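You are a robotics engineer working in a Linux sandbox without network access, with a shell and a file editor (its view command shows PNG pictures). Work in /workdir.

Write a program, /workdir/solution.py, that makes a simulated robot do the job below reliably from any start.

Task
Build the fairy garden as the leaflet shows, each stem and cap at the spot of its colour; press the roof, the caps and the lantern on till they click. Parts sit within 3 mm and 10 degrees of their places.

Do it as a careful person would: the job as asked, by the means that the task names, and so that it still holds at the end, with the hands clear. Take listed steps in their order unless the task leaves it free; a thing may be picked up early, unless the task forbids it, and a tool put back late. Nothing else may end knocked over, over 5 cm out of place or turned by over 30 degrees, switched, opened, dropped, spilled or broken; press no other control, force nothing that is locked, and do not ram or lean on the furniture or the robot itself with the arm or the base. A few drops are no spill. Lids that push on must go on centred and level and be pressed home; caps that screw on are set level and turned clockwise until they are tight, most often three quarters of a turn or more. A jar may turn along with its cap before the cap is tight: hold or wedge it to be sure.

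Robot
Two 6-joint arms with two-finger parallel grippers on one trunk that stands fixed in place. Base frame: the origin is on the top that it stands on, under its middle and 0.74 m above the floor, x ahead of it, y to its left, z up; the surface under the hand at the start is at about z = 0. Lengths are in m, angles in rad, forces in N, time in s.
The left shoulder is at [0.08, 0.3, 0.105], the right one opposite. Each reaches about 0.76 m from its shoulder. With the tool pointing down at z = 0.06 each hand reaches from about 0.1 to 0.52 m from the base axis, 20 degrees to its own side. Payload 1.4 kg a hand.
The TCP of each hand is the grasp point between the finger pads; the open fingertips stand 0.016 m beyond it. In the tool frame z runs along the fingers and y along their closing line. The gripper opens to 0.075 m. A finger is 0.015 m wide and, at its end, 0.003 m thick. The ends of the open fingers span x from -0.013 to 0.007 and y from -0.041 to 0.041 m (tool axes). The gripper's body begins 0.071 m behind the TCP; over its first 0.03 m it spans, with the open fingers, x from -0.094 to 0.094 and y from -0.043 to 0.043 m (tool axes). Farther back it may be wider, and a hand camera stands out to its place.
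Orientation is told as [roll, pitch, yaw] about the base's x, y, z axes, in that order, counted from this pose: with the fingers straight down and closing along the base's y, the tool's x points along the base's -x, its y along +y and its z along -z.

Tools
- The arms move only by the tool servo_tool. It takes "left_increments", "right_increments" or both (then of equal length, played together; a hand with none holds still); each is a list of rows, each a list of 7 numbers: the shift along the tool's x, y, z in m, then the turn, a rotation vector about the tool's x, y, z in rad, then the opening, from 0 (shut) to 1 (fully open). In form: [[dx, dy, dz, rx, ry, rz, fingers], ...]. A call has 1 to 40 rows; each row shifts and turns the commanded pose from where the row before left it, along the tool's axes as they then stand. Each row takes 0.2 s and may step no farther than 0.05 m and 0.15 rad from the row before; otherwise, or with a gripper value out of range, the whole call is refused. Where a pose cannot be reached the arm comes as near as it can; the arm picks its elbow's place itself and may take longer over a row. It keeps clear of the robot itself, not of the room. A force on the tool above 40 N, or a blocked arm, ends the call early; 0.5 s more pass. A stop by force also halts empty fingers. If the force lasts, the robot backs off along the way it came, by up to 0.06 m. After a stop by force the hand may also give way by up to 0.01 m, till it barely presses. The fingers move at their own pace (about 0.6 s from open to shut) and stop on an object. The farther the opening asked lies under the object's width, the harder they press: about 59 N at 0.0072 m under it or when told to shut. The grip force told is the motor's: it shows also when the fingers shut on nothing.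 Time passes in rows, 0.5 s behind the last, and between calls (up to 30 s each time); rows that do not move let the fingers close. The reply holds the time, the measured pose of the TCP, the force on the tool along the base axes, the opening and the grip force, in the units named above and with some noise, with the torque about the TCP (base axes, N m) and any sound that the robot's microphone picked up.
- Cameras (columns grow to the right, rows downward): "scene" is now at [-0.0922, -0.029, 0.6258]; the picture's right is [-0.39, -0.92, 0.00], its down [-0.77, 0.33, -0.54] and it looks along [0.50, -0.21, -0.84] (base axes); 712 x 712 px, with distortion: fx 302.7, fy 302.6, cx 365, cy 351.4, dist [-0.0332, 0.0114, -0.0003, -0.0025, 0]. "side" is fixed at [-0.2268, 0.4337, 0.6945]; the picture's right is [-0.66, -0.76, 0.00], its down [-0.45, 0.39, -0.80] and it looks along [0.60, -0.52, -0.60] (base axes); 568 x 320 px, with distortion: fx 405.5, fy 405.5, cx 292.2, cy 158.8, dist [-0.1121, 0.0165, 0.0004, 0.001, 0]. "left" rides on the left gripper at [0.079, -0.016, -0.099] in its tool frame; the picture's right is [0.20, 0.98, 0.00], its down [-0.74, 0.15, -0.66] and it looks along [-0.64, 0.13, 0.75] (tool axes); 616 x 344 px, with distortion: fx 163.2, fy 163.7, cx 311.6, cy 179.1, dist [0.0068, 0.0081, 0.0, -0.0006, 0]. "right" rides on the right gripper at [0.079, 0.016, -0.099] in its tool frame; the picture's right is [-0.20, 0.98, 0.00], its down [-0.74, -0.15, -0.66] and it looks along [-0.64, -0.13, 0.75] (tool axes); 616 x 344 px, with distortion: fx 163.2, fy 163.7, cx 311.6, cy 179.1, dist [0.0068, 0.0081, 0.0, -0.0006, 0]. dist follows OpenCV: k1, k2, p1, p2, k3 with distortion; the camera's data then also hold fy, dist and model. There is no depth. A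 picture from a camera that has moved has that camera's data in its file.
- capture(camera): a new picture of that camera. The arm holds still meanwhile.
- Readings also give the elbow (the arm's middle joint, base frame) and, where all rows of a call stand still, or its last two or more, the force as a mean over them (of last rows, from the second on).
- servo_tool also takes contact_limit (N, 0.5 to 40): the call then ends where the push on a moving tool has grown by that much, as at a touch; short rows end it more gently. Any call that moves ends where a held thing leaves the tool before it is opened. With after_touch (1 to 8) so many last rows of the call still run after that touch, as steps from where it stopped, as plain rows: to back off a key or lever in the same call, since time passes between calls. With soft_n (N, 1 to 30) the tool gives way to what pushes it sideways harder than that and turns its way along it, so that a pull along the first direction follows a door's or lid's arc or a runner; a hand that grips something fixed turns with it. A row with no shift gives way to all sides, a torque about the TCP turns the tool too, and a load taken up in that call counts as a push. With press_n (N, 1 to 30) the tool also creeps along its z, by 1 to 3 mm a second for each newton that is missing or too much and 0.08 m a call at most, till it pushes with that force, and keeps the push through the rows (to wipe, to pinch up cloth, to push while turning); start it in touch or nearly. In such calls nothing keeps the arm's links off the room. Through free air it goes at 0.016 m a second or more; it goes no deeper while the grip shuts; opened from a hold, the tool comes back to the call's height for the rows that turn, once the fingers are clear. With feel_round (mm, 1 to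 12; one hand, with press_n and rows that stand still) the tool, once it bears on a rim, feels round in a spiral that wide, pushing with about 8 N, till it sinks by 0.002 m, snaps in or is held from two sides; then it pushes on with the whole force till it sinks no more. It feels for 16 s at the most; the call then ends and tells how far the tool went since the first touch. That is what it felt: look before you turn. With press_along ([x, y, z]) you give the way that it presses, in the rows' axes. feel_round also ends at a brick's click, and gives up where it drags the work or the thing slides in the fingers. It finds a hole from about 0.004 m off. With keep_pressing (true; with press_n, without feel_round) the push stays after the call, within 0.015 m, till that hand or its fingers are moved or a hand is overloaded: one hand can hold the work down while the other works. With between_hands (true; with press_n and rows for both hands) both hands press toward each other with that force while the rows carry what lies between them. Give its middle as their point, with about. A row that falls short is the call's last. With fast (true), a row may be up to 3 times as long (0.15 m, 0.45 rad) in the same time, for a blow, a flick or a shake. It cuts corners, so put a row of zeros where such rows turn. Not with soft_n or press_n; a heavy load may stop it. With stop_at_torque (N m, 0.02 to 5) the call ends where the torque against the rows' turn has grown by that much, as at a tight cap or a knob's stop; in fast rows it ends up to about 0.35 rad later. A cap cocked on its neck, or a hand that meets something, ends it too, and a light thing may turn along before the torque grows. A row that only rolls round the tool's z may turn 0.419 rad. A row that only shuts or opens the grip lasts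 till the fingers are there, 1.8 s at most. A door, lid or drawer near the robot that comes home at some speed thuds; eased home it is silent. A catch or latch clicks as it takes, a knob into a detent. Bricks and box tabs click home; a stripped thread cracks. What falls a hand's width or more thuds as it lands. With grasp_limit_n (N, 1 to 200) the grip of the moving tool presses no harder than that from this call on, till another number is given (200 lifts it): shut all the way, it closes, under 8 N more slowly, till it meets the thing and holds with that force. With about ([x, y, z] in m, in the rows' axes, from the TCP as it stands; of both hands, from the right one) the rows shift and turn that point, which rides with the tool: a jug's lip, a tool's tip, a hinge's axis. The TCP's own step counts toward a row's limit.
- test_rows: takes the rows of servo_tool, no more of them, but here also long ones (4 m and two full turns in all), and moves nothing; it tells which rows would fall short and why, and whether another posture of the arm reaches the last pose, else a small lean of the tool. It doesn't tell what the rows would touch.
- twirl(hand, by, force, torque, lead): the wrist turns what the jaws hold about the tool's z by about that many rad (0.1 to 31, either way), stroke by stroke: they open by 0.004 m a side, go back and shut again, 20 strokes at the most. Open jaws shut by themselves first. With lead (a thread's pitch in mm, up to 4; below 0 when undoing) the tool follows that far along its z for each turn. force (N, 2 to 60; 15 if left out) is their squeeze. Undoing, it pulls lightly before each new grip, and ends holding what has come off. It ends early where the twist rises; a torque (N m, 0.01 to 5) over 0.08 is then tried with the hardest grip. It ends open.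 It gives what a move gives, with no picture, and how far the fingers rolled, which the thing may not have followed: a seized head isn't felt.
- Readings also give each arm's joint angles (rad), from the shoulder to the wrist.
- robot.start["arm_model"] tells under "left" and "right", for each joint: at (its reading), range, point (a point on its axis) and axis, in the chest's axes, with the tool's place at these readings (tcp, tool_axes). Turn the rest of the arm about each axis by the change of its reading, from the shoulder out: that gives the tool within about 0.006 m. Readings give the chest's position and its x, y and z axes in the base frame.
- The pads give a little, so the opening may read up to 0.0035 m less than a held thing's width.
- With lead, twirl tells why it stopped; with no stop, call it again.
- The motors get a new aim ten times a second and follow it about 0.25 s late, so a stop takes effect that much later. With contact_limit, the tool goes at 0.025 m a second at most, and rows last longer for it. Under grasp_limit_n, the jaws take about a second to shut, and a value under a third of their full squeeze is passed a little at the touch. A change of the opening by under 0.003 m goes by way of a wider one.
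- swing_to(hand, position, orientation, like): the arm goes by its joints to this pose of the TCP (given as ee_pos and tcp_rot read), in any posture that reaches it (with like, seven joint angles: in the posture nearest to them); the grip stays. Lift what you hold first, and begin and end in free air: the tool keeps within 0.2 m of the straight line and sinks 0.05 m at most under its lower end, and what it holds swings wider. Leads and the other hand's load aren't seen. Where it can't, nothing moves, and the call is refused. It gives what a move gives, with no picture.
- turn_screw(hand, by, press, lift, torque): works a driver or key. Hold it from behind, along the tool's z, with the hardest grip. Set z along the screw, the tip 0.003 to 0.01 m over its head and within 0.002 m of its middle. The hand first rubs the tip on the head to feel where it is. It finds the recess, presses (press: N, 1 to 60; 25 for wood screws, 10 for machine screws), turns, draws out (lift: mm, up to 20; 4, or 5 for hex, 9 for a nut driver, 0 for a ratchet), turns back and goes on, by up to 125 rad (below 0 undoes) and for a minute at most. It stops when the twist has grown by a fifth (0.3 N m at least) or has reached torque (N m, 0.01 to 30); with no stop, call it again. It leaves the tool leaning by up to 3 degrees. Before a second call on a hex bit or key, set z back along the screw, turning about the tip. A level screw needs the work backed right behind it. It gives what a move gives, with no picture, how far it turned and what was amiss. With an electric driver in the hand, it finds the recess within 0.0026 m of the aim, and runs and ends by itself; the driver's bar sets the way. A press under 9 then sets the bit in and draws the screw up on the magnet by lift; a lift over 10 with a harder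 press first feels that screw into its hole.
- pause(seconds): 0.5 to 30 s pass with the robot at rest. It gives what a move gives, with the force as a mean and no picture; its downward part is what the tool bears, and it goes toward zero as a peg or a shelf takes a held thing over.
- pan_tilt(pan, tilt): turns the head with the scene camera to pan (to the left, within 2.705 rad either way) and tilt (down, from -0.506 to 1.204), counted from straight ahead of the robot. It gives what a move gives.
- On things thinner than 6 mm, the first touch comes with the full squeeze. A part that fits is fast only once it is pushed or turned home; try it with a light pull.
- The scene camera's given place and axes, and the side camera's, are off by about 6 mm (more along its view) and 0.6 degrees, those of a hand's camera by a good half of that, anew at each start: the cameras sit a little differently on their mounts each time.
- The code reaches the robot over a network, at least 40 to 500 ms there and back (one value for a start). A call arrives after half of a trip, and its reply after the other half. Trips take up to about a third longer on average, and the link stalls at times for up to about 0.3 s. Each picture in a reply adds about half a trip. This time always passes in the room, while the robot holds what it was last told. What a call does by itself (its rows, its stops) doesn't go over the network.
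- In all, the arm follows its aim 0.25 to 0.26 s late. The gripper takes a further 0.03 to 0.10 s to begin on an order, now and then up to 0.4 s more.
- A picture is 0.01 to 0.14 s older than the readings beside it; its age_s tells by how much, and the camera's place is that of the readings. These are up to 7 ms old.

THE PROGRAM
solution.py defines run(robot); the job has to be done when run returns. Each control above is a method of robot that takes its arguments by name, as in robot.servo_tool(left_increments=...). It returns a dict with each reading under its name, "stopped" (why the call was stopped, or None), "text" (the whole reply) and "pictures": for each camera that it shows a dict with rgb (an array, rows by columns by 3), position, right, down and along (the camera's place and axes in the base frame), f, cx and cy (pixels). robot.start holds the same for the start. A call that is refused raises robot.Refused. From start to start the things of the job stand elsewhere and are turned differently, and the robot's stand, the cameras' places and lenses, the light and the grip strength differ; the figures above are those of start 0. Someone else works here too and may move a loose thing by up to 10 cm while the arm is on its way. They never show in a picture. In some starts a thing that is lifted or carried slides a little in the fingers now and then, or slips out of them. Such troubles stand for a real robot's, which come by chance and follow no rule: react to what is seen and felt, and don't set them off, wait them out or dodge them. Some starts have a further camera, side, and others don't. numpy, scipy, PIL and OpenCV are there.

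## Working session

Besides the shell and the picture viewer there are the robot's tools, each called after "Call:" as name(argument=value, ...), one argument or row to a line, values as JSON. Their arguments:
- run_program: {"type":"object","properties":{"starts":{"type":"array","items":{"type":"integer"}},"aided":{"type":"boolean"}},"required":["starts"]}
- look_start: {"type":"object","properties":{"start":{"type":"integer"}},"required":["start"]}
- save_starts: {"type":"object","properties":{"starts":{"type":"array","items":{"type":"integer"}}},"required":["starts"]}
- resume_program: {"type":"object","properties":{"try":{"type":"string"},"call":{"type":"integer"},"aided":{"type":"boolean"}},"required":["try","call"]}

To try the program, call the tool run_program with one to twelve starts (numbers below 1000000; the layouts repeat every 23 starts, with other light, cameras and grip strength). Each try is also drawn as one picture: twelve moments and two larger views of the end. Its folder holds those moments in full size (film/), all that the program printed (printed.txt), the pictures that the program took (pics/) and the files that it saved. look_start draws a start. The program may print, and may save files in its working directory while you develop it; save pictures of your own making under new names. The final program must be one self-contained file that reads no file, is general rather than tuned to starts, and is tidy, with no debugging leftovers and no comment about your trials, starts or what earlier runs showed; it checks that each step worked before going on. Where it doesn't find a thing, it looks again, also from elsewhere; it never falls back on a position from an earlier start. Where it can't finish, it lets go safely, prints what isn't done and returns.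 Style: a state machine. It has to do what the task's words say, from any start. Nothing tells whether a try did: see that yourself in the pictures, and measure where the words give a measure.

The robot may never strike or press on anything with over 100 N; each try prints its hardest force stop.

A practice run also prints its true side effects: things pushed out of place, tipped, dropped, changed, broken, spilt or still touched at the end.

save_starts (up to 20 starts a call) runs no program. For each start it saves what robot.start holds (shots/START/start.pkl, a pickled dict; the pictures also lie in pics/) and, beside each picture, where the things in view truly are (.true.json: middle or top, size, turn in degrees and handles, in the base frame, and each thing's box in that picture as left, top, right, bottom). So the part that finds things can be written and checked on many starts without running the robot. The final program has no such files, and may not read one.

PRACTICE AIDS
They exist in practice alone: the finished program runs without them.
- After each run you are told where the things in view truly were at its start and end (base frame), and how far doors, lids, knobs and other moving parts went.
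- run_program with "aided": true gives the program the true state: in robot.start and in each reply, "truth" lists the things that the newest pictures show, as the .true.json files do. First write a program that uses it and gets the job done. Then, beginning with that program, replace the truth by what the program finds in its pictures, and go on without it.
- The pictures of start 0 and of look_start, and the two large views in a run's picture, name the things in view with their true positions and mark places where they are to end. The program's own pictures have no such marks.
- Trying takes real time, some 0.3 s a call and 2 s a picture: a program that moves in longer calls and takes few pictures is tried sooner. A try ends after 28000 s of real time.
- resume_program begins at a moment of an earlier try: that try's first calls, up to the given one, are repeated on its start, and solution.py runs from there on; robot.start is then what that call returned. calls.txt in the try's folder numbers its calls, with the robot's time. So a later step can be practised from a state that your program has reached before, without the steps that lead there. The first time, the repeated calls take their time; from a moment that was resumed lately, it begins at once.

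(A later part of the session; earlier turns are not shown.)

```bash
cd /workdir && cat src/32_paints.py src/34_shape.py src/36_kit.py src/38_parts.py
```

```text
# Colours as they look beside the table, which counts as (1, 1, 1).
PAINTS = {
    "cream": (1.0, 0.97, 0.86), "cream inside": (0.57, 0.54, 0.45), "pink": (0.96, 0.78, 0.8),
    "pink inside": (0.51, 0.39, 0.38), "clay": (0.83, 0.48, 0.27), "clay inside": (0.4, 0.19, 0.08),
    "frame": (0.45, 0.34, 0.24), "pane": (0.74, 0.63, 0.3), "brass": (0.68, 0.53, 0.18), "stone": (0.57, 0.57, 0.58),
    "teal": (0.23, 0.57, 0.59), "white": (1.02, 1.04, 1.1), "flame": (1.03, 0.88, 0.6), "iron": (0.28, 0.29, 0.32),
    "bark": (0.45, 0.32, 0.22), "sawn": (0.96, 0.84, 0.66), "wood": (0.62, 0.46, 0.34), "rail": (0.5, 0.37, 0.27),
    "red": (0.89, 0.35, 0.34), "purple": (0.63, 0.46, 0.9), "yellow": (1.09, 0.92, 0.32), "blue": (0.33, 0.56, 0.9),
    "rack": (0.86, 0.71, 0.53), "hole": (0.2, 0.18, 0.15), "finger": (0.33, 0.33, 0.35)}


# ---------------------------------------------------------------- shapes

def lathe(profile, sides=24, start=0.0):
    """Faces of a turned body; its profile (radius, height, paint) runs outwards, up and inwards."""
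    ring, faces = circle(sides, start), []
    for (r0, z0, _), (r1, z1, paint) in zip(profile, profile[1:]):
        cuts = np.linspace((r0, z0), (r1, z1), int(np.hypot(r1 - r0, z1 - z0) / 14) + 2)
        loops = [np.c_[ring * r, np.full(sides, z)] for r, z in cuts]
        for low, high in zip(loops, loops[1:]):
            faces += [(np.array([low[i - 1], low[i], high[i], high[i - 1]]), paint) for i in range(sides)]
    return faces


def slab(xs, bottoms, tops, front, back, paint):
    """Faces of a flat piece between two curves over x, which reaches from y = front to y = back."""
    xs, bottoms, tops = np.broadcast_arrays(xs, bottoms, tops)
    cuts = [np.array([(x, front, low), (x, back, low), (x, back, high), (x, front, high)], float)
            for x, low, high in zip(xs, bottoms, tops)]
    faces = [np.array([a[i - 1], a[i], b[i], b[i - 1]]) for a, b in zip(cuts, cuts[1:]) for i in range(4)]
    return [(face, paint) for face in faces + [cuts[0][::-1], cuts[-1]]]


def boss(profile, radius, height, degrees):
    """A small turned body that stands out of a wall, so many degrees round from the front."""
    T = flat(0, 0, np.radians(degrees)) @ pose(rot([np.pi / 2, 0, 0]), (0, -radius, height))
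    return [(apply(T, corners), paint) for corners, paint in lathe(profile, 12)]


class Shape:
    """A body made of painted four-cornered faces."""

    def __init__(self, faces, trim=()):
        corners, paints = zip(*faces, *trim)
        self.corners = np.array(corners) * MM
        self.colours = np.array([PAINTS[paint] for paint in paints], np.float32)
        self.centres = self.corners.mean(1)
        cross = np.cross(self.corners[:, 2] - self.corners[:, 0], self.corners[:, 3] - self.corners[:, 1])
        self.areas, self.normals = norm(cross) / 2, unit(cross * 1e6)
        self.lead = np.repeat([0.0, 0.01], [len(faces), len(trim)])


class Drawing:
    """How a shape would look in a view: colour, cover, normal and depth within a window."""

    def __init__(self, view, shape, T, margin, fine=3):
        self.cover = None
        C = inverse(view.pose) @ T
        centres, normals = apply(C, shape.centres), shape.normals @ C[:3, :3].T
        facing = (centres * normals).sum(1)
        shown = np.flatnonzero((facing < -1e-6) & (centres[:, 2] > 0.02))
        if len(shown) == 0:
            return
        shown = shown[np.argsort(shape.lead[shown] - norm(centres[shown]))]
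        corners = apply(C, shape.corners[shown])
        pixels = view.pixels(corners)
        low = np.maximum(pixels.min((0, 1)) - margin, 0).astype(int)
        high = np.minimum(pixels.max((0, 1)) + margin + 2, view.size).astype(int)
        if (high - low <= margin + 3).any():
            return
        self.window = np.s_[low[1]:high[1], low[0]:high[0]]
        faces = np.zeros((high - low)[::-1] * fine, np.uint16)
        for number, face in enumerate((((pixels - low + 0.5) * fine - 0.5) * 16).round().astype(np.int32), 1):
            cv2.fillConvexPoly(faces, face, number, 8, 4)
        table = np.zeros((2, len(shown) + 1, 4), np.float32)
        table[0, 1:, :3], table[1, 1:, :3], table[:, 1:, 3] = shape.colours[shown], shape.normals[shown] @ T[:3, :3].T, 1
        colour, normal = (cv2.resize(column.take(faces, 0), high - low, interpolation=cv2.INTER_AREA) for column in table)
        self.colour, self.normal, self.cover = colour[..., :3], normal[..., :3], colour[..., 3]
        face = faces[fine // 2::fine, fine // 2::fine].astype(int) - 1
        slant = np.minimum((normals[shown][face] * view.grid[self.window]).sum(2), -1e-6)
        depth = np.clip(facing[shown][face] / slant, corners[..., 2].min(1)[face], corners[..., 2].max(1)[face])
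        self.depth = np.where(face >= 0, depth, FAR).astype(np.float32)


def fill(image, known, sigma):
    """A smoothed image in which what is known spreads over the rest."""
    both = np.dstack([image * known[..., None], known])
    both = blur(both, sigma) + 0.003 * cv2.blur(both, (25, 25)) + 1e-6 * both.mean((0, 1))
    return both[..., :-1] / (both[..., -1:] + 1e-12)


def compare(view, shape, T, slack, floor=-1.0):
    """Sets a drawing of the shape against the picture, allowing for an offset of `slack` pixels.

    What lies under the height `floor` counts as hidden.
    Returns the normal equations for a better pose, and the misfit with and without the shape.
    """
    drawing = Drawing(view, shape, T, 6 + 2 * slack)
    if drawing.cover is None or (drawing.depth < FAR).sum() < 12:
        return np.zeros((6, 6)), np.zeros(6), 0.0, 0.0
    seen = view.rgb[drawing.window]
    colour, normal, cover = (blur(layer, 0.7) for layer in (drawing.colour, drawing.normal, drawing.cover))
    depth = fill(drawing.depth[..., None], np.float32(drawing.depth < FAR), 0.8)
    surface = view.grid[drawing.window] * depth
    free = (view.depth[drawing.window] > depth[..., 0]) & (surface @ view.pose[2, :3] + view.pose[2, 3] > floor)
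    free = cv2.erode(np.float32(free), np.ones((3, 3)))
    away = cv2.distanceTransform(np.uint8(drawing.cover < 0.5), cv2.DIST_L2, 3)
    behind = fill(seen, np.clip(away - 1.4 - slack, 0, 1) * free, 1.5)
    weight = free * (away < 3 + 1.5 * slack)
    own = seen - (1 - cover[..., None]) * behind

    # Light: a level that depends on the way a face turns, and a slowly changing shade.
    terms = np.dstack([np.ones_like(cover), normal / (cover[..., None] + 1e-4)])
    power, product = (colour ** 2).sum(2), (colour * own).sum(2)
    stray = ((own - colour * (product / (power + 1e-4))[..., None]) ** 2).sum(2)
    trust = weight * cover ** 2 / (1 + stray / 0.08 ** 2)
    flat_terms = terms.reshape(-1, 4)
    firm = 0.02 * (trust * power).sum() + 0.01
    light = np.linalg.solve(flat_terms.T @ (flat_terms * (trust * power).reshape(-1, 1)) + firm * np.eye(4),
                            flat_terms.T @ (trust * product).ravel() + firm * DAYLIGHT)
    level = np.clip(terms @ np.float32(light), 0.35, 1.5)
    firm = 0.15 * (trust * power).sum() / (trust.sum() + 1e-3) + 1e-4
    shade = (blur(trust * level * product, 3 + 2 * slack) + firm) / (blur(trust * level ** 2 * power, 3 + 2 * slack) + firm)
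    colour, shade = colour * level[..., None], np.clip(shade, 0.7, 1.3)[..., None]

    slopes = [shade * np.gradient(colour, axis=axis) - behind * np.gradient(cover, axis=axis)[..., None] for axis in (1, 0)]
    layers = [layer @ CONTRAST for layer in (own - shade * colour, seen - behind, *slopes)]
    gap, plain, *slopes = (blur(layer * free[..., None], 0.7 * slack) for layer in layers) if slack else layers
    misfit, without = (gap ** 2).sum(2), (plain ** 2).sum(2)
    usual = np.median(misfit[weight > 0]) + 0.015 ** 2 if weight.any() else 1.0
    slopes = np.stack(slopes, -1)[weight > 0]
    steep = (slopes ** 2).sum((1, 2))
    scale = usual + steep * (0.4 + 0.5 * slack) ** 2
    root = np.sqrt(1 / (1 + misfit[weight > 0] / scale / 3) / scale / 12)[:, None]
    C = inverse(view.pose) @ T
    flow = motion(view, surface[weight > 0].astype(float), C[:3, 3], C[:3, :3])
    J = (-(slopes * root[..., None]) @ flow).reshape(-1, 6)
    cost = [(weight * np.log1p(each / 0.06 ** 2)).sum() for each in (misfit, without)]
    return J.T @ J, J.T @ (gap[weight > 0] * root).ravel(), *cost


def fit_shape(views, shape, T, spread, slacks=(2, 1, 0, 0), centre=None, floor=-1.0):
    """The pose near T that fits the views best, held to `centre` by the covariance `spread` (own axes).

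    Returns the pose and the share of the pictures' contrast there that the shape explains.
    """
    centre = T if centre is None else centre
    prior = np.linalg.inv(spread)
    for slack in slacks:
        H, g, misfit, without = (sum(terms) for terms in zip(*(compare(view, shape, T, slack, floor) for view in views)))
        T = T @ step(np.linalg.solve(H + prior, 1.2 * g - prior @ between(centre, T)))
    return T, (without - misfit) / (without + 10)


def sigmas(*six):
    """Covariance of a pose from three deviations in millimetres and three in degrees."""
    return np.diag((np.array(six) * np.repeat([MM, np.pi / 180], 3) + 1e-6) ** 2)


def spread_about(T, spread):
    """A covariance that is given in the axes of the pose T, as it is in the frame that T is given in."""
    A = np.kron(np.eye(2), T[:3, :3])
    A[:3, 3:] = np.cross(T[:3, 3], T[:3, :3].T).T
    return A @ spread @ A.T

# ---------------------------------------------------------------- the kit

BORE = [(0, 0, None), (3.6, 0, "hole")]


def painted(paint, *profile):
    return [(radius, height, paint) for radius, height in profile]


def peg(foot, length=7):
    return painted("brass", (3, foot + length - 1), (2, foot + length), (0, foot + length))


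def windows(radius, height, *degrees):
    profile = [(6, 0, None), (6, 0.8, "frame"), (4.7, 0.8, "frame"), (0, 0.8, "pane")]
    return [face for angle in degrees for face in boss(profile, radius, height, angle)]


def door_shape():
    across, up = circle(20)[10::-1].T * 11.9
    return Shape(slab(across, 0, 27 + up, -2.3, 2.3, "teal"), boss([(1.9, 0, None), (0, 0.6, "brass")], 2.3, 21, 0))


def tea_light_shape():
    return Shape(lathe(painted("white", (0, 0), (16, 0), (17, 1), (17, 15), (16, 16), (2, 16))
                       + painted("flame", (3.7, 22.5), (2, 29), (0, 33))))


def lower_storey_shape():
    wall = lathe(painted("cream", (22.1, 0), (25.5, 0), (27.8, 8), (27.6, 20), (27.3, 28), (25.8, 46), (22.1, 46))
                 + painted("cream inside", (22.1, 28), (22.1, 20), (22.1, 0)), 32)
    middles = np.array([corners.mean(0) for corners, _ in wall])
    doorway = (middles[:, 1] < 0) & (np.hypot(middles[:, 0], np.maximum(middles[:, 2] - 17, 0)) < 9.5)
    return Shape([face for face, gap in zip(wall, doorway) if not gap], windows(26.8, 28, -70, 70))


def upper_storey_shape():
    return Shape(lathe(painted("pink inside", (17, 0), (20.5, 0), (21, 7))
                       + painted("pink", (25.7, 7), (23.8, 22), (23.3, 37), (17, 37))
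                       + painted("pink inside", (17, 0)), 32), windows(23.4, 24, 0, 120, 240))


def roof_shape():
    return Shape(lathe(painted("cream", (0, 0), (16.4, 0), (16.4, 8))
                       + painted("red", (38, 8), (41.2, 13), (39.8, 17), (35.3, 24), (29, 30), (20, 34.7), (9.2, 39.3))
                       + painted("stone", (9.2, 56), (3, 56)) + peg(56, 8), 32))


def chimney_pot_shape():
    return Shape(lathe(BORE + painted("clay", (8.3, 0), (8.3, 3), (7.4, 4), (7, 15), (8.3, 16), (8.3, 20), (5.5, 20))
                       + painted("clay inside", (5.5, 12), (0, 12)), 16))


def stem_shape(top, colour):
    return Shape(lathe(BORE + painted("cream", (9.3, 0), (11, 4), (7.3, 14), (7.2, top - 5.6))
                       + painted(colour, (7.2, top - 2.2)) + painted("cream", (6.8, top), (3, top)) + peg(top), 16))


def lamp_post_shape():
    return Shape(lathe(BORE + painted("iron", (11.3, 0), (11.3, 2.7), (6.9, 9.5), (5.5, 16), (5.3, 54), (6.7, 56),
                                      (6.7, 58), (3, 58)) + peg(58), 16))


def cap_shape(radius, colour):
    dome = circle(20)[:6] * (radius, 0.75 * radius) + (0, 8)
    return Shape(lathe(BORE + painted(colour, (radius - 1, 0), (radius, 1), *dome)))


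def lantern_shape():
    body = lathe(BORE + painted("iron", (9.8, 0), (9.8, 3), (9.4, 3)) + painted("pane", (9.4, 16))
                 + painted("iron", (11.2, 16), (11.2, 18), (1.3, 26.4), (0, 26.4)), 6)
    bar = slab([8.8, 10.2], 3, 16, -0.5, 0.5, "iron")
    return Shape(body + [(apply(flat(0, 0, np.radians(angle)), corners), paint)
                         for angle in range(30, 360, 60) for corners, paint in bar])


def stump_shape():
    return Shape(lathe(BORE + painted("bark", (14.9, 0), (13.2, 6.5), (12.7, 20), (11.9, 20)) + painted("sawn", (0, 20))))


def bridge_shape():
    def arch(x):
        return 19.9 - 7.8 * (x / 28) ** 2

    x = np.linspace(-27.8, 27.8, 11)
    deck = slab(x, arch(x) - 1.8, arch(x), -10, 10, "wood")
    feet = slab([-28, -18], 0, 11, -10, 10, "stone") + slab([18, 28], 0, 11, -10, 10, "stone")
    rails = []
    for y in (-9.1, 9.1):
        rails += slab(x, arch(x) + 9.2, arch(x) + 10.8, y - 0.8, y + 0.8, "rail")
        for post in range(-26, 27, 13):
            rails += slab([post - 0.8, post + 0.8], arch(post), arch(post) + 9.2, y - 0.8, y + 0.8, "rail")
    return Shape(deck + feet, rails)


def fence_shape():
    faces = []
    for x in np.arange(-2, 3) * 9.45:
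        faces += slab([x - 2.8, x, x + 2.8], 0, [28.3, 31.2, 28.3], -2.3, 2.3, "white")
    for x in np.arange(-2, 2) * 9.45:
        faces += slab([x + 2.8, x + 6.65], 0, 8, -2.3, 2.3, "white") + slab([x + 2.8, x + 6.65], 19, 22, -1, 1, "white")
    return Shape(faces)



def rack_shape():
    block = slab(np.linspace(-73, 73, 9), 0, 13, -34, 34, "rack")
    return Shape([(apply(flat(0, 0, np.pi / 2), corners), paint) for corners, paint in block])

# ---------------------------------------------------------------- the parts and their places

ALL_ROUND = range(0, 360, 15)
SLOT_DEPTH = 7
RACK_HALF, RACK_FLOOR, RACK_TOP = (0.034, 0.073), 0.005, 0.013
RACK_SLOTS = [shift(0, y, RACK_FLOOR) for y in (-0.06, -0.02, 0.02, 0.06)]
RACK = rack_shape()

# The share of a picture's contrast that a part's plain shape explains, where it is not about 0.62.
USUAL_FITS = {"lamp post": 0.8, "stump": 0.78, "upper storey": 0.75, "tea light": 0.72, "bridge": 0.7, "lantern": 0.68,
              "short stem": 0.52, "door": 0.5, "fence": 0.5}


class Part:
    """One part of the kit, and what is known of it.

    place: x, y and height over the lawn of its underside, once it is seated.
    lead: how far above that it first meets its peg, ring or slot.
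    grips: the turns (degrees) in which the fingers may close on it, its width there, and the fingertips' height.
    period: the turn (degrees) after which it looks the same; 0 if it is round.
    """

    def __init__(self, name, shape, paints, place, lead, grips, period=0, on=None, clicks=False, racked=False):
        self.name, self.shape, self.paints, self.grips = name, shape, paints, grips
        self.goal = shift(place[0] * MM, place[1] * MM, (LAWN + place[2]) * MM)
        self.lead, self.period, self.on, self.clicks, self.racked = lead * MM, period, on, clicks, racked
        corners = shape.corners.reshape(-1, 3)
        self.cloud = corners[np.unique((corners / 0.005).round(), axis=0, return_index=True)[1]]
        self.height, self.radius = corners[:, 2].max(), norm(corners[:, :2]).max()
        self.flat_sided = racked or period == 180
        self.usual_fit = USUAL_FITS.get(name, 0.62)
        self.middle = UP * self.height / 2
        self.play = 0.0006 if self.flat_sided or place[:2] == COTTAGE and self.radius > 0.01 else 0.001
        self.pose = self.last_place = self.seat = None
        self.turn_known, self.failures = False, []

    def lose(self):
        if self.pose is not None:
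            self.last_place = self.pose[:3, 3] * [1, 1, 0]
        self.pose = self.seat = None

    def solids(self, T):
        if self.flat_sided:
            return [Solid(T, *self.shape.corners.max((0, 1))[:2], 0, self.height)]
        heights, radii = self.shape.corners[..., 2], norm(self.shape.corners[..., :2])
        slim = radii[heights > 0.6 * self.height].max()
        return [Solid(T, 0, 0, self.radius, heights[radii > slim + MM].max(initial=0) + 0.004), Solid(T, 0, 0, slim, self.height)]


def kit():
    """The parts in the leaflet's order."""
    def round_grip(width, tips):
        return [(ALL_ROUND, width, tips)]

    door = Part("door", door_shape(), ["teal"], (*DOOR_SLOT, -SLOT_DEPTH), SLOT_DEPTH,
                [((90, 270), 23.8, 13), ((0, 180), 4.6, 25)], period=360, racked=True)
    light = Part("tea light", tea_light_shape(), ["white", "flame"], (*COTTAGE, 0), 6, round_grip(34, 7.5))
    lower = Part("lower storey", lower_storey_shape(), ["cream", "cream inside"], (*COTTAGE, 0), 6,
                 round_grip(55, 18), period=360)
    upper = Part("upper storey", upper_storey_shape(), ["pink", "pink inside"], (*COTTAGE, 39), 7,
                 round_grip(48, 17), period=360, on=lower)
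    roof = Part("roof", roof_shape(), ["red"], (*COTTAGE, 70), 7, round_grip(18.4, 42), on=upper, clicks=True)
    pot = Part("chimney pot", chimney_pot_shape(), ["clay", "clay inside"], (*COTTAGE, 126), 8, round_grip(16.6, 4), on=roof)
    post = Part("lamp post", lamp_post_shape(), ["iron"], (*SPOTS["black"], 0), 10, round_grip(13, 30))
    stems, tops = [], [Part("lantern", lantern_shape(), ["iron", "pane"], (*SPOTS["black"], 58), 7,
                            [(range(0, 360, 60), 19.4, 4)], period=60, on=post, clicks=True)]
    for size, top, colour, radius in (("tall", 52, "purple", 20), ("medium", 38, "yellow", 17.5), ("short", 24, "blue", 15)):
        stems.append(Part(size + " stem", stem_shape(top, colour), ["cream", "brass"], (*SPOTS[colour], 0), 10, round_grip(15, top / 2)))
        tops.append(Part(colour + " cap", cap_shape(radius, colour), [colour], (*SPOTS[colour], top), 7,
                         round_grip(2 * radius, 1.5), on=stems[-1], clicks=True))
    stump = Part("stump", stump_shape(), ["bark", "sawn"], (*SPOTS["brown"], 0), 10, round_grip(26.5, 6))
    bridge = Part("bridge", bridge_shape(), ["wood", "rail"], (*np.mean(BRIDGE_SLOTS, 0), -SLOT_DEPTH), SLOT_DEPTH,
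                  [((0, 180), 20, 12), ((90, 270), 56, 3)], period=180)
    fences = [Part("fence", fence_shape(), ["white"], (*slot, -SLOT_DEPTH), SLOT_DEPTH,
                   [((0, 180), 4.6, 15), ((90, 270), 43.4, 13)], period=180, racked=True) for slot in FENCE_SLOTS]
    return [door, light, lower, upper, roof, pot, post, *stems, *tops, stump, bridge, *fences]
```

```bash
cd /workdir && cat src/40_findboard.py src/42_room.py src/44_search.py src/46_body.py
```

```text
def plan_view(view, frame, xs, ys, z, image):
    """An image of the view, redrawn on the grid xs (rows) by ys (columns) of a level plane in a frame."""
    grid = np.stack(np.broadcast_arrays(xs[:, None], ys[None], z), -1)
    points = apply(inverse(view.pose) @ frame, grid)
    return sample(image, np.where(points[..., 2:] > 0.02, view.pixels(points), -9))


def lawn_share(rgb):
    red, green, blue = cv2.split(rgb)
    return np.clip((green - np.maximum(red, blue)) / (green + 0.05) * 8 - 0.5, 0, 1)


def search_board(view, guess, reach, turns):
    """The board's pose on the table near a guess, by its pattern of green, and how well that fits."""
    cell, rim = 2.0, 14
    half = ((BOARD_HALF + rim) / cell).astype(int)
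    lawn = np.zeros(2 * half + 1, np.float32)
    for i, (outline, _) in enumerate(board_outlines()):
        cv2.fillPoly(lawn, [((outline / cell + half)[:, ::-1] * 16).astype(np.int32)], float(i == 0), shift=4)
    lawn = np.where(lawn > 0.5, 0.5, -1.0).astype(np.float32)
    pad = int(reach / MM / cell)
    xs, ys = (np.arange(-n - pad, n + pad + 1) * cell * MM for n in half)
    image = np.dstack([(2 * lawn_share(view.rgb) - 1) * view.free, view.free])
    best = (-np.inf, guess, 0.0)
    for turn in turns:
        frame = guess @ flat(0, 0, turn)
        green, shown = cv2.split(plan_view(view, frame, xs, ys, LAWN * MM, image))
        scores = cv2.matchTemplate(green, lawn, cv2.TM_CCORR)
        i, j = np.unravel_index(scores.argmax(), scores.shape)
        if scores[i, j] > best[0]:
            most = (shown[i:i + len(lawn), j:j + lawn.shape[1]] * abs(lawn)).sum()
            best = scores[i, j], frame @ shift((i - pad) * cell * MM, (j - pad) * cell * MM), scores[i, j] / (most + 50)
    return best[1:]



# ---------------------------------------------------------------- the room

class Solid:
    """An obstacle: a box that stands on the pose T, swollen sideways by `radius`."""

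    def __init__(self, T, half_x, half_y, radius, top, bottom=0.0):
        self.pose = T @ shift(z=(top + bottom) / 2)
        self.back = inverse(self.pose)
        self.half, self.radius = np.array([half_x, half_y, (top - bottom) / 2]), radius
        self.extent = abs(T[:3, :3]) @ (self.half + [radius, radius, 0])

    def distance(self, points):
        x, y, z = np.moveaxis(abs(apply(self.back, points)) - self.half, -1, 0)
        side = np.hypot(np.maximum(x, 0), np.maximum(y, 0)) + np.minimum(np.maximum(x, y), 0) - self.radius
        return np.hypot(np.maximum(side, 0), np.maximum(z, 0)) + np.minimum(np.maximum(side, z), 0)


def distances(points, solids, reach):
    """How far each point lies from the nearest solid or the table, up to `reach` (one value a column)."""
    result = np.minimum(points[..., 2], reach)
    low, high = points.min(0) - reach[:, None], points.max(0) + reach[:, None]
    for solid in solids:
        near = ((low < solid.pose[:3, 3] + solid.extent) & (high > solid.pose[:3, 3] - solid.extent)).all(1)
        if near.any():
            result[:, near] = np.minimum(result[:, near], solid.distance(points[:, near]))
    return result


ROBOT_BODY = [Solid(shift(), 0, 0, 0.03, 0.7), Solid(shift(), 0, 0, 0.066, 0.055)] + [
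    Solid(shift(0.06, y), *size) for y in (-0.3, 0.3) for size in ((0.036, 0.1, 0.012, 0.03), (0.036, 0.036, 0.012, 0.075))]
POST = [np.c_[0.03 * circle(16), z + np.arange(16) % 2 * 0.05] for z in np.arange(0, 0.3, 0.04)]

LEAFLET_LEAN = pose(rot([0, -1.1, 0]))
LEAFLET_LAWNS = np.array([(220, 152), (202, 45), (198, -58), (194, -160), (118, -50), (118, -150),
                          (35, 154), (34, 52), (40, -50), (44, -150)])


def scan(view, image, points, weights, xs, ys, yaws):
    """The pose on the table at which the weighted points gather the most from an image, and that sum."""
    places = np.stack(np.meshgrid(xs, ys, 0.0), -1).reshape(-1, 1, 3)
    scores = np.array([sample(image, view.project(places + apply(flat(0, 0, yaw), points))) @ weights for yaw in yaws])
    turn, place = np.unravel_index(scores.argmax(), scores.shape)
    return flat(*places[place, 0, :2], yaws[turn]), scores.max()


def find_leaflet(view, board):
    """The leaning leaflet behind the garden base, found by the lawns that are drawn on it."""
    offsets = np.array([(0, -25), (0, 5), (0, 25), (0, -51), (0, 51), (40, 0)])
    points = apply(LEAFLET_LEAN, np.pad((LEAFLET_LAWNS[:, None] + offsets).reshape(-1, 2), ((0, 0), (0, 1))) * MM)
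    weights = np.tile([1, 1, 1, -0.5, -0.5, -2], len(LEAFLET_LAWNS)) / 30
    image = blur(lawn_share(view.rgb), 2) * view.free
    T, span = shift(board[0, 3] + 0.27, board[1, 3]), np.linspace(-1, 1, 25)
    for reach in (0.18, 0.03):
        T, score = scan(view, image, points, weights, T[0, 3] + span * reach, T[1, 3] + span * reach,
                        yaw_of(T) + span[::2] * 2 * reach)
    return T if score > 0.05 else None


def find_wall(view, board):
    """The wall or table edge on the right, found by the dark seam at its foot."""
    light = np.log(view.rgb.mean(2) + 0.02)
    image = np.clip(light - cv2.medianBlur(np.uint8(np.clip(light * 80 + 200, 0, 255)), 15) / 80 + 2.5, -0.1, 0.03)
    image = np.float32(image * cv2.erode(view.free * (light > -1.0), np.ones((5, 5))))
    points = np.linspace((-0.3, 0, 0), (0.3, 0, 0), 100)
    T, score = scan(view, image, points, np.full(100, -0.01), [0.25], board[1, 3] - np.arange(0.2, 0.8, 0.002),
                    np.linspace(-0.1, 0.1, 21))
    return T if score > 0.015 else None


# ---------------------------------------------------------------- searching the table

LEVELS = 40
COLOURS = (np.indices([LEVELS] * 3).reshape(3, -1).T + 0.5) * 1.3 / LEVELS


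def likeness(paint, darkest=0.6, brightest=1.15):
    """How well each of the COLOURS passes for a paint, lit more or less."""
    paint = np.array(paint)
    light = np.clip(COLOURS @ paint / (paint @ paint), darkest, brightest)[:, None]
    tint = unit((paint - paint.mean() + 1e-6) @ CONTRAST)
    gap = (COLOURS - light * paint) @ CONTRAST
    along = gap @ tint
    return 1 / (1 + (along / (0.035 + 0.25 * np.ptp(paint))) ** 2 + ((gap ** 2).sum(1) - along ** 2) / (0.035 + 0.08 * np.ptp(paint)) ** 2) ** 2


TABLE_LIKENESS = likeness((1, 1, 1), 0.45, 1.3)


class Search:
    """The colours that several views show at a grid of places over the table."""

    CELL = 0.004
    HEIGHTS = np.array([0.004, 0.010, 0.016, 0.024, 0.034, 0.046, 0.07, 0.1])

    def __init__(self, views, board):
        self.xs, self.ys = np.arange(0.0, 0.68, self.CELL), board[1, 3] + np.arange(-0.46, 0.56, self.CELL)
        self.places = np.stack(np.broadcast_arrays(self.xs[:, None], self.ys, 0.0), -1)
        self.views, self.pixels, self.colours = views, [], []
        for view in views:
            points = apply(inverse(view.pose), self.places + self.HEIGHTS[:, None, None, None] * UP)
            self.pixels.append(np.float32(np.where(points[..., 2:] > 0.02, view.pixels(points), -9)))
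            index = np.uint16(np.clip([sample(view.rgb * (LEVELS / 1.3), pixels) for pixels in self.pixels[-1]], 0, LEVELS - 1))
            self.colours.append((index[..., 0] * LEVELS + index[..., 1]) * LEVELS + index[..., 2])
        self.colours = np.array(self.colours)
        self.weigh()

    def weigh(self):
        """Lets each view count where it is near, looks down steeply and shows no known thing."""
        weights = []
        for view, layers in zip(self.views, self.pixels):
            away = norm(self.places - view.pose[:3, 3])
            free = np.array([sample(view.free, pixels) for pixels in layers]) > 0.99
            weights.append(free * np.float32(view.pose[2, 3] / away / (1 + (away / view.focal[0] / 0.002) ** 4)))
        self.weights = np.array(weights)

    def share(self, values):
        """The mean, over the views, of a value that is given for each colour."""
        return (np.float32(values)[self.colours] * self.weights).sum(0) / (self.weights.sum(0) + 0.05)

    def painted(self, paints):
        own = np.max([likeness(PAINTS[paint]) for paint in paints], 0)
        return self.share(own / (own + TABLE_LIKENESS + 0.04))

    def clear_of(self, solids, gap):
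        points = self.places.reshape(1, -1, 3) + UP * 0.01
        return np.all([solid.distance(points) > gap for solid in solids], 0).reshape(self.places.shape[:2])

    def candidates(self, part, allowed, count):
        """The places where the part's paints stand out most."""
        share = self.painted(part.paints)[self.HEIGHTS < part.height - 0.002].mean(0)
        size = part.radius / self.CELL
        score = (blur(share, 0.6 * size) - 0.7 * blur(share, 1.3 * size + 2)) * allowed
        peaks = np.argwhere((score == ndimage.maximum_filter(score, int(size) * 2 + 3)) & (score > 0.06))
        return [self.places[tuple(peak)] for peak in sorted(peaks, key=lambda peak: -score[tuple(peak)])[:count]]

    def rack(self):
        """About the wooden rack's pose, or None."""
        wood = self.painted(["rack"])[1]
        offsets = np.pad(np.indices((53, 53)).transpose(1, 2, 0) - 26, ((0, 0), (0, 0), (0, 1))) * self.CELL
        best = 0.15, None
        for yaw in np.radians(np.arange(-180, 0, 3)):
            outside = Solid(flat(0, 0, yaw), *RACK_HALF, 0, 1, -1).distance(offsets)
            inner, outer = np.clip(0.5 - outside / self.CELL, 0, 1), np.clip(4 - outside / self.CELL, 0, 1)
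            scores = cv2.filter2D(wood, -1, inner / inner.sum() - (outer - inner) / (outer - inner).sum())
            if scores.max() > best[0]:
                best = scores.max(), flat(*self.places.reshape(-1, 3)[scores.argmax(), :2], yaw)
        return best[1]

    def strangers(self, allowed):
        """Solids round whatever else stands on the table."""
        filled = (self.share(np.minimum(3 * TABLE_LIKENESS, 1)) < 0.2) & ((self.weights > 0.02).sum(0) > 1) & allowed
        solids = []
        for layer, top in zip(np.logical_and.accumulate(filled), [*self.HEIGHTS[1:], 0.12]):
            layer = cv2.morphologyEx(np.uint8(layer), cv2.MORPH_OPEN, np.ones((3, 3)))
            for outline in cv2.findContours(layer.T.copy(), cv2.RETR_EXTERNAL, cv2.CHAIN_APPROX_SIMPLE)[0]:
                middle, size, degrees = cv2.minAreaRect(outline)
                T = flat(*self.places[0, 0, :2] + np.array(middle) * self.CELL, np.radians(degrees))
                solids.append(Solid(T, *(np.array(size) + 1) * self.CELL / 2, 0, top))
        return solids



# ---------------------------------------------------------------- the arm's body

FULL_OPENING = 0.075

# Sections of a finger, from root to tip: z, least and most x, and the inner and outer face's y.
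FINGER = np.array([(-68, -90, 8, 3, 22), (-53, -60, 8, 2, 21.5), (-38, -46, 7.5, 1, 14.8), (-15, -32, 7, 0, 5.8),
                   (0, -20, 6.5, 0, 3.6), (13, -8, 6, 0, 1.8), (15.5, -4.5, 4.5, 0, 1.3)])

# Balls that fill the links at the zero posture: link, x, z and radius.
LINK_BALLS = [(1, 80, z, 36) for z in (190, 235, 280, 325)] + [(2, 80, 375, 58), (2, 140, 425, 42)] + [
    (2, x, 429, 33) for x in (190, 235, 280)] + [(2, 325, 429, 42), (3, 360, 470, 34), (3, 399, 482, 36)]


def hand_shape(opening):
    """The fingers and the gripper's body, which hide a part of the hand camera's view."""
    faces = slab([-82, -40, -5], -101, -66, -43, 43, "finger") + slab([-76, -13], -135, -101, -31, 31, "finger")
    for side in (-1, 1):
        cuts = [np.array([(x, side * (opening / 2 / MM + y), z) for x, y in
                          ((back, inner), (front, inner), (front, outer), (back, outer))])[::side]
                for z, back, front, inner, outer in [(-76, -80, 8, 0, 22), *FINGER]]
        faces += [(np.array([a[i - 1], a[i], b[i], b[i - 1]]), "finger") for a, b in zip(cuts, cuts[1:]) for i in range(4)]
    return Shape(faces)


def hand_balls(opening, sign):
    """Balls (x, y, z, radius) that fill the hand and the room it needs, in the tool's frame."""
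    balls = []
    for z in (14, 7, 0, -8, -16, -25, -35, -45, -58):
        back, front, inner, outer = (np.interp(z, FINGER[:, 0], column) for column in FINGER[:, 1:].T)
        radius = max(outer - inner, 3) / 2
        balls += [(x, side * (opening / 2 / MM + inner + radius), z, radius + 2) for side in (-1, 1)
                  for x in np.linspace(back + radius, front - radius, int((front - back) / (8 + radius)) + 2)]
    balls += [(x, y, -79, 16) for x in range(-84, 1, 21) for y in (-33, -11, 11, 33)]
    balls += [(-44, 0, -110, 39), (-44, 0, -150, 39)]
    balls += [(86 - 2 * a + 7.4 * b, sign * (17 + 9.8 * a + 1.5 * b), -108 + 6.6 * b, 20) for a in (-1, 1) for b in (-1, 1)]
    return np.array(balls) * MM


class Body:
    """Where the parts of an arm are, and ways for it between obstacles."""

    LIFTS = np.array([(-0.12, 0, 0), (-0.3, 0, 0), (-0.3, 0.15, 0.1), (-0.15, -0.2, 0.15), (-0.6, 0.1, 0.1),
                      (-0.7, 0.5, 0.1), (0, -0.45, 0.1), (-0.45, -0.3, 0.2)])

    def __init__(self, chain):
        self.chain = chain
        self.random = np.random.default_rng(0)

    def balls(self, q, opening, load=None):
        """Middles (one row a posture) and radii of the balls of the links, the hand and what it holds."""
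        stand, true = self.chain.real(np.reshape(q, (-1, 6)))
        links = self.chain.links(true)
        hand = hand_balls(opening, self.chain.sign)
        hand = hand if load is None else np.r_[hand, load]
        middles = [carry(stand @ links[link], np.array([[x * MM, self.chain.foot[1], z * MM]])) for link, x, z, _ in LINK_BALLS]
        middles.append(carry(stand @ links[-1] @ self.chain.tool, hand[:, :3]))
        return np.concatenate(middles, 1), np.r_[[(ball[3] + 6) * MM for ball in LINK_BALLS], hand[:, 3]]

    def room(self, q, solids, opening, load=None, enough=0.03):
        """The least gap round the arm in each posture; -1 where the joints can't get there."""
        shape, q = np.shape(q)[:-1], np.reshape(q, (-1, 6))
        gaps = np.full(len(q), -1.0)
        valid = np.flatnonzero(self.chain.margin(q) > 0.025)
        for first in range(0, len(valid), 60):
            some = valid[first:first + 60]
            middles, radii = self.balls(q[some], opening, load)
            gap = distances(middles + UP * 0.004, solids, radii + enough)
            hand, upper = middles[:, len(LINK_BALLS):], unit(middles[:, 1:2] - middles[:, :1])
            along = np.clip(((hand - middles[:, :1]) * upper).sum(2, keepdims=True), -0.085, 0.13)
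            gap[:, len(LINK_BALLS):] = np.minimum(gap[:, len(LINK_BALLS):], norm(hand - middles[:, :1] - along * upper) - 0.04)
            gaps[some] = (gap - radii).min(1)
        return gaps.reshape(shape)

    def route(self, start, goal, solids, opening, load=None, wanted=0.012):
        """Postures that lead from start to goal by straight ways in joint space, or None."""
        lifts = np.pad(self.LIFTS, ((0, 0), (1, 2)))
        nodes = np.r_[[start, goal], start + lifts, goal + lifts, (start + goal) / 2 + lifts]
        nodes = np.r_[nodes, self.random.choice(nodes, 40) + self.random.normal(0, [0.3, 0.2, 0.2, 0.2, 0.3, 0.6], (40, 6))]
        nodes[2:] = np.clip(nodes[2:], self.chain.low + 0.06, self.chain.high - 0.06)
        nodes[0] = np.clip(start, self.chain.low + 0.03, self.chain.high - 0.03)
        gaps = self.room(nodes, solids, opening, load, wanted)
        nodes = nodes[(np.arange(len(nodes)) < 2) | (gaps > 0.8 * wanted)]
        lengths = norm((nodes[:, None] - nodes) * [0.35, 0.35, 0.3, 0.2, 0.17, 0.12])
        costs, tried = lengths + 0.03, set()
        for _ in range(60):
            total, before = dijkstra(costs, indices=0, return_predecessors=True)
            way = [1]
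            while way[0]:
                way.insert(0, before[way[0]])
            new = [edge for edge in zip(way, way[1:]) if edge not in tried]
            if not new:
                return list(nodes[way[1:]]) if total[1] < 100 else None
            for a, b in new:
                shares = np.linspace(0, 1, int(lengths[a, b] / 0.012) + 2)
                need = np.minimum.reduce([wanted + 0 * shares, gaps[0] + 0.2 * shares * lengths[a, b] + (a != 0),
                                          gaps[1] + 0.2 * (1 - shares) * lengths[a, b] + (b != 1)])
                gap = self.room(nodes[a] + shares[:, None] * (nodes[b] - nodes[a]), solids, opening, load, wanted)
                blocked = (gap < np.minimum(need - 0.003, 0.25 * wanted)).any()
                costs[a, b] += 100 * (max((need - gap).max() - 0.001, 0) + blocked)
                tried.add((a, b))
        return None
```

```bash
cd /workdir && cat src/50_arm.py src/55_grip.py
```

```text
# ---------------------------------------------------------------- moving a soft arm

class Trouble(Exception):
    """A step didn't work out."""


def leeway(aside, up, tilt, turn):
    """Turns a pose's offset into shares of what is allowed, which is given in millimetres and degrees."""
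    return np.diag(np.diag(sigmas(aside, aside, up, tilt, tilt, turn)) ** -0.5)


class Arm:
    """Drives one arm by joint angles, making up for the friction in its joints."""

    # How far a joint trails its aim: by itself, for each N m that it bears, and after a brisk move.
    FRICTION = np.array([[7, 2, 9, 8, 11, 13], [0, 3.7, 2, 3.4, 0, 0], [0, 0, 2, 8, 6, 5]]) / 1000
    DROOP = np.array([0, 2.3, 3.4, 0, 0, 0]) / 1000
    RUN_UP = np.array([8, 10, 11, 12, 12, 12]) / 1000
    SCATTER = np.array([1, 1, 1.3, 1, 0.7, 1]) / 1000
    STIFFNESS = np.array([80, 80, 80, 10, 10, 10])
    PLAY = 0.0015

    def __init__(self, robot, side):
        self.robot, self.side = robot, side
        self.chain = Chain(side, robot.start["arm_model"][side]["range"])
        self.body = Body(self.chain)
        self.q, self.lag, self.clicked = None, np.zeros(6), False
        self.read(robot.start)
        self.aim, self.grip = None, FULL_OPENING
        self.trim = np.zeros((2, 6))
        self.lens = View(robot.start["pictures"][side])
        self.white = self.lens.white
        self.chain.mount = inverse(self.chain.forward(self.q)) @ self.lens.told
        self.hand = inverse(self.chain.mount)
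        self.mark_hand(self.lens)
        self.sightings, self.calibrated = [], False

    def read(self, reply):
        """Takes in a reply; the joint angles are sharpened by the finer reading of the tool's pose."""
        q = np.delete(reply[self.side + "_joint angles"], 2)
        told = tool_pose(reply[self.side + "_ee_pos"], *reply[self.side + "_tcp_rot"])
        T = self.chain.forward(q)
        weights = np.array([6, 6, 6, 1, 1, 1])
        gap = np.r_[told[:3, 3] - T[:3, 3], rotvec(told[:3, :3] @ T[:3, :3].T)] * weights
        J = self.chain.jacobian(q) * weights[:, None]
        q += np.linalg.solve(J.T @ J + np.eye(6), J.T @ gap)
        if self.q is not None:
            self.lag = np.where(abs(q - self.q) > 1.5 * self.PLAY, np.sign(q - self.q), self.lag)
        self.q, self.opening = q, reply[self.side + "_opening"]
        self.clicked |= "snap" in str(reply.get("heard"))
        self.force = np.array(reply[self.side + "_contact_force"])  #dev

    def tool(self, q=None):
        """Where the fingers truly are, now or at the joint angles q."""
        return (self.chain.camera(self.q, self.lag) if q is None else self.chain.camera(q)) @ self.hand

    def solve(self, T):
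        """Joint angles that truly bring the fingers to T (one pose or many); NaN out of reach."""
        q = self.chain.backward(T)
        for _ in range(3):
            known = np.nan_to_num(q)
            q = self.chain.backward(T @ inverse(self.tool(known)) @ self.chain.forward(known)) + 0 * q[..., 1:2]
        return q

    def anchor(self):
        """Gives the arm a known aim where it stands, since rows count from the last aim."""
        q = np.clip(self.q - self.DROOP, self.chain.low + 0.03, self.chain.high - 0.03)
        self.aim = self.chain.forward(q)
        angles = Rotation.from_matrix(self.aim[:3, :3] @ TOOL_DOWN).as_euler("xyz")
        try:
            self.read(self.robot.swing_to(hand=self.side, position=self.aim[:3, 3].tolist(), orientation=angles.tolist(),
                                          like=np.insert(q, 2, 0).tolist()))
        except self.robot.Refused:
            self.aim = self.chain.forward(self.q)

    def rows(self, aims):
        """The rows that lead through joint aims, rounded as the robot rounds them, and the pose at which they end."""
        if self.aim is None:
            self.anchor()
        rows, last = [], self.aim
        for q in aims:
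            T = self.chain.forward(np.clip(q - self.DROOP, self.chain.low + 0.01, self.chain.high - 0.01))
            whole = between(last, T)
            for left in range(int(max(norm(whole[:3]) / 0.049, norm(whole[3:]) / 0.148)) + 1, 0, -1):
                row = (between(last, T) / left).round(4)
                rows.append(row.tolist() + [self.grip / FULL_OPENING])
                last = last @ step(row)
        return rows, last

    def send(self, aims):
        """Runs through joint aims; raises Trouble where the robot stops the arm."""
        rows, self.aim = self.rows(aims)
        for first in range(0, len(rows), 40):
            reply = self.robot.servo_tool(**{self.side + "_increments": rows[first:first + 40]})
            self.read(reply)
            if reply["stopped"] or "out of reach" in reply["text"]:
                self.aim = None
                if reply["stopped"]:
                    raise Trouble(reply["stopped"])
                break

    def accepts(self, path):
        """Whether the robot would let the arm run through these joint angles."""
        poses = [self.rows([])[1], *self.chain.forward(np.array(path))]
        rows = [between(a, b).tolist() + [self.grip / FULL_OPENING] for a, b in zip(poses, poses[1:])]
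        return "fall short" not in self.robot.test_rows(**{self.side + "_increments": rows})["text"]

    def drag(self, q, pace=1.0):
        """How far the joints trail their aims when they come up to q by steps of `pace`."""
        alone, by_load, by_pace = self.FRICTION
        return alone + by_load * abs(self.chain.burden(q)) + by_pace * np.minimum(abs(pace) / 0.02, 1)

    def follow(self, path):
        """Runs through joint angles, each joint's aim leading it by its friction."""
        aims, last, lead = [], self.q, np.zeros(6)
        for q in path:
            lead = np.clip(lead + (q - last) / 0.003, -1, 1)
            aims.append(q + lead * self.drag(q, q - last))
            last = q
        self.send(aims + [aims[-1], aims[-1], last])
        self.lag = np.where(abs(lead) == 1, lead, self.lag)
        LOG("follow", e=self.q - last, lead=lead, q=last)  #dev
        if norm(between(self.chain.forward(last), self.chain.forward(self.q))[:3]) > 0.014:
            raise Trouble("the arm was held up")

    def line(self, T, pace=0.015, start=None):
        """Joint angles along the straight way to T."""
        start = self.tool(self.q) if start is None else start
        whole = between(start, T)
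        count = int(max(norm(whole[:3]) / pace, norm(whole[3:]) / 0.12)) + 1
        path = self.solve(np.array([start @ step(whole * (i + 1) / count) for i in range(count)]))
        if self.chain.margin(path).min() < 0:
            raise Trouble("out of reach")
        return list(path)

    def sweep(self, start, goal):
        """Joint angles along the straight way in joint space."""
        tools = self.chain.forward(np.linspace(start, goal, 9))
        steps = np.array([between(a, b) for a, b in zip(tools, tools[1:])])
        count = int(8 * max(norm(steps[:, :3]).max() / 0.04, norm(steps[:, 3:]).max() / 0.13)) + 1
        return list(np.linspace(start, goal, count + 1)[1:])

    def arc(self, point):
        """How a point of the tool moves while the shoulder alone lowers it by one unit, and the shoulder's turn for that."""
        way = self.chain.jacobian(self.q, point)[:3, 1]
        return way / -way[2], np.eye(6)[1] / -way[2]

    def dip(self, depth, point):
        """Lowers the tool softly by the shoulder alone, while friction holds the other joints."""
        turn = self.arc(point)[1]
        aims = [self.q + turn * each + np.sign(turn) * self.drag(self.q) for each in np.linspace(0.002, depth, 5)]
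        self.send(aims + aims[-1:])

    def push(self, force, point):
        """Presses a point of the tool straight down."""
        aim = self.q - force * self.chain.jacobian(self.q, point)[2] / self.STIFFNESS
        self.send([(self.q + aim) / 2, aim, aim])

    def relax(self):
        self.send([self.q, self.q])

    def settle(self, T, weights, point=(0.0, 0.0, 0.0), rounds=4):
        """Nudges a few joints at a time, each with a run-up from above, till a point of the tool is where T puts it.

        Returns the share of the leeway by which it is still off.
        """
        for left in range(rounds, -1, -1):
            now = self.tool()
            gap = weights @ np.r_[apply(T, point) - apply(now, point), rotvec(T[:3, :3] @ now[:3, :3].T)]
            if abs(gap).max() < 1 or not left:
                return abs(gap).max()
            J = self.chain.jacobian(self.q, point)
            choices = np.indices([2] * 6).reshape(6, -1).T[1:]
            effects = weights @ J * choices[:, None]
            turns = np.linalg.pinv(effects) @ gap
            rests = abs(gap - (effects @ turns[..., None])[..., 0])
            best = np.argmin((0.3 * rests ** 2 + 8 * np.maximum(rests - 0.7, 0) ** 2 + effects ** 2 @ self.SCATTER ** 2).sum(1))
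            way = choices[best] * np.where(J[2] > 0.01, -1, 1)
            goal = self.q + turns[best] + choices[best] * (way - self.lag) * self.chain.errors[15:21]
            index, drag = ((way > 0).astype(int), np.arange(6)), self.drag(self.q)
            back, ahead = goal - way * (drag + self.RUN_UP), goal + way * (drag + self.trim[index])
            before = self.q  #dev
            self.send([back, back, ahead, ahead, ahead, goal])
            self.lag = np.where(way, way, self.lag)
            LOG("nudge", gap=gap, way=way, wanted=goal - before, e=self.q - goal, trim=self.trim[index], q=goal)  #dev
            self.trim[index] = np.clip(self.trim[index] + 0.4 * way * (goal - self.q), -0.007, 0.007)

        self.grip = float(opening)
        self.send([self.q] * 5)

    def picture(self):
        """A new view of the hand camera, with what the hand hides marked in it."""
        view = View(self.robot.capture(camera=self.side)["pictures"][self.side], self.white)
        self.white = view.white
        view.q, view.lag = self.chain.backward(view.told @ inverse(self.chain.mount)), self.lag
        view.pose = self.chain.camera(view.q, view.lag)
        self.mark_hand(view)
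        return view

    def mark_hand(self, view):
        hand = Drawing(view, hand_shape(self.opening), view.pose @ self.hand, 3, fine=1)
        view.bare[hand.window] = cv2.erode(hand.depth, np.ones((5, 5)))
        view.hide([])


# ---------------------------------------------------------------- choosing a grip

PITCHES = np.arange(0.6, -0.91, -0.15)
GAPS = np.array([0.011, 0.0075, 0.005])
FINGERTIPS = np.array([(-6, 0, 16), (6, 0, 16)]) * MM
PAD = np.array([-0.001, 0, 0.01])
HEADROOM = 0.078


def hand_on_part(turn, pitch, tips):
    """The tool's pose in a part's frame, with the fingertips at the height `tips`."""
    T = flat(0, 0, np.radians(turn)) @ tool_pose(0, 0, pitch) @ shift(*-PAD)
    return shift(z=tips - apply(T, FINGERTIPS)[:, 2].min()) @ T


def way_out(tools, lift, rise):
    """Three poses from low to high: straight up by `lift`, then on up to `rise`, backwards if the tool leans far."""
    back = -tools[..., :3, 2]
    way = np.array([tools] * 3)
    way[1:, ..., 2, 3] += lift
    way[2, ..., :3, 3] += (rise - lift) * np.where(back[..., 2:] < 0.87, back / np.maximum(back[..., 2:], 0.5), UP)
    return way


class Reach:
    """How well an arm can bring its fingers down to each of many poses, round a part of some width."""

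    def __init__(self, arm, tools, width, lift, rise, solids):
        self.lift, self.rise = lift, rise
        q = arm.solve(way_out(tools, lift, rise))
        margin = arm.chain.margin(q).min(0)
        wrist = abs(np.nan_to_num(q[0]) - arm.chain.ZERO) @ [0, 0, 0, 0, 4, 0.5]
        self.room, self.opening = np.full(margin.shape, -1.0), np.zeros(margin.shape)
        for gap in GAPS:
            q[:, (margin < 0.04) | (self.room > gap - 0.0025)] = np.nan
            opening = min(width + 2 * gap, FULL_OPENING)
            room = np.minimum(arm.body.room(q, solids, opening, enough=0.012).min(0), gap - 0.002)
            self.opening[room > self.room] = opening
            self.room = np.maximum(self.room, room)
        self.score = np.where(self.room > 0.001, -24 / (self.room / MM + 1.5) - wrist - 0.1 / np.maximum(margin, 0.04), -np.inf)

    def berth(self, *index):
        return Berth(self.opening[index], self.lift, self.rise, self.room[index])


class Berth:
    """How the hand comes down to a part, or goes up from it."""

    def __init__(self, opening, lift, rise, room):
        self.opening, self.lift, self.rise, self.room = opening, lift, rise, room

    def way(self, tool):
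        return way_out(tool, self.lift, self.rise)


class Grip:
    """A way to take a part up and set it down: the tool's pose on it, and the turn it is given at its goal."""

    def __init__(self, arm, hold, roll, width, pick, place, score):
        self.arm, self.hold, self.roll, self.width = arm, hold, roll, width
        self.pick, self.place, self.score = pick, place, score
        self.pinch = pose(np.c_[np.cross(hold[:3, 1], UP), hold[:3, 1], UP], apply(hold, PAD))

    def likeness(self, other):
        return (self.arm is other.arm) * np.exp(-(norm(between(self.hold, other.hold)[3:]) / 0.5) ** 2)


def find_grips(arm, part, start, goal, solids):
    """The grips by which the arm can bring the part from one pose to another."""
    grips = []
    for number, (turns, width, tips) in enumerate(part.grips):
        width, tips = width * MM, tips * MM
        holds = np.array([[hand_on_part(turn, pitch, tips) for turn in turns] for pitch in PITCHES])
        lift = max(part.height - tips + 0.005, 0.025)
        pick, place = (Reach(arm, T @ holds, width, lift, max(HEADROOM - T[2, 3], lift + 0.008), solids) for T in (start, goal))
        for i, j in np.argwhere(np.isfinite(pick.score)):
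            rolls = np.array(turns) - turns[j]
            scores = np.where(rolls % max(part.period, 1) == 0, place.score[i], -np.inf)
            k = scores.argmax()
            if np.isfinite(scores[k]):
                grips.append(Grip(arm, holds[i, j], flat(0, 0, np.radians(rolls[k])), width, pick.berth(i, j), place.berth(i, k),
                                  pick.score[i, j] + scores[k] - 3 * abs(PITCHES[i] + 0.15) - 3 * number))
    return grips


class Mouth:
    """Where round its expected place a peg, ring or slot may be, given the touches that missed it."""

    CELL = 0.0002
    OFFSETS = (np.indices((61, 61)).transpose(1, 2, 0) - 30) * CELL

    def __init__(self, play, sight):
        """sight: the direction in which the camera looks, along which it tells least."""
        along, across = self.OFFSETS @ sight, self.OFFSETS @ (sight[::-1] * [-1, 1])
        self.odds = (1 + (along / 0.0013) ** 2 + (across / 0.0009) ** 2) ** -2.5
        self.play, self.misses = play, 0

    def best(self):
        odds = blur(self.odds, 0.7 * self.play / self.CELL)
        return self.OFFSETS.reshape(-1, 2)[odds.argmax()]

    def missed(self, offset):
        self.odds *= 1 - 0.9 * np.exp(-(norm(self.OFFSETS - offset) / (self.play + 0.0002)) ** 3)
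        self.misses += 1
```

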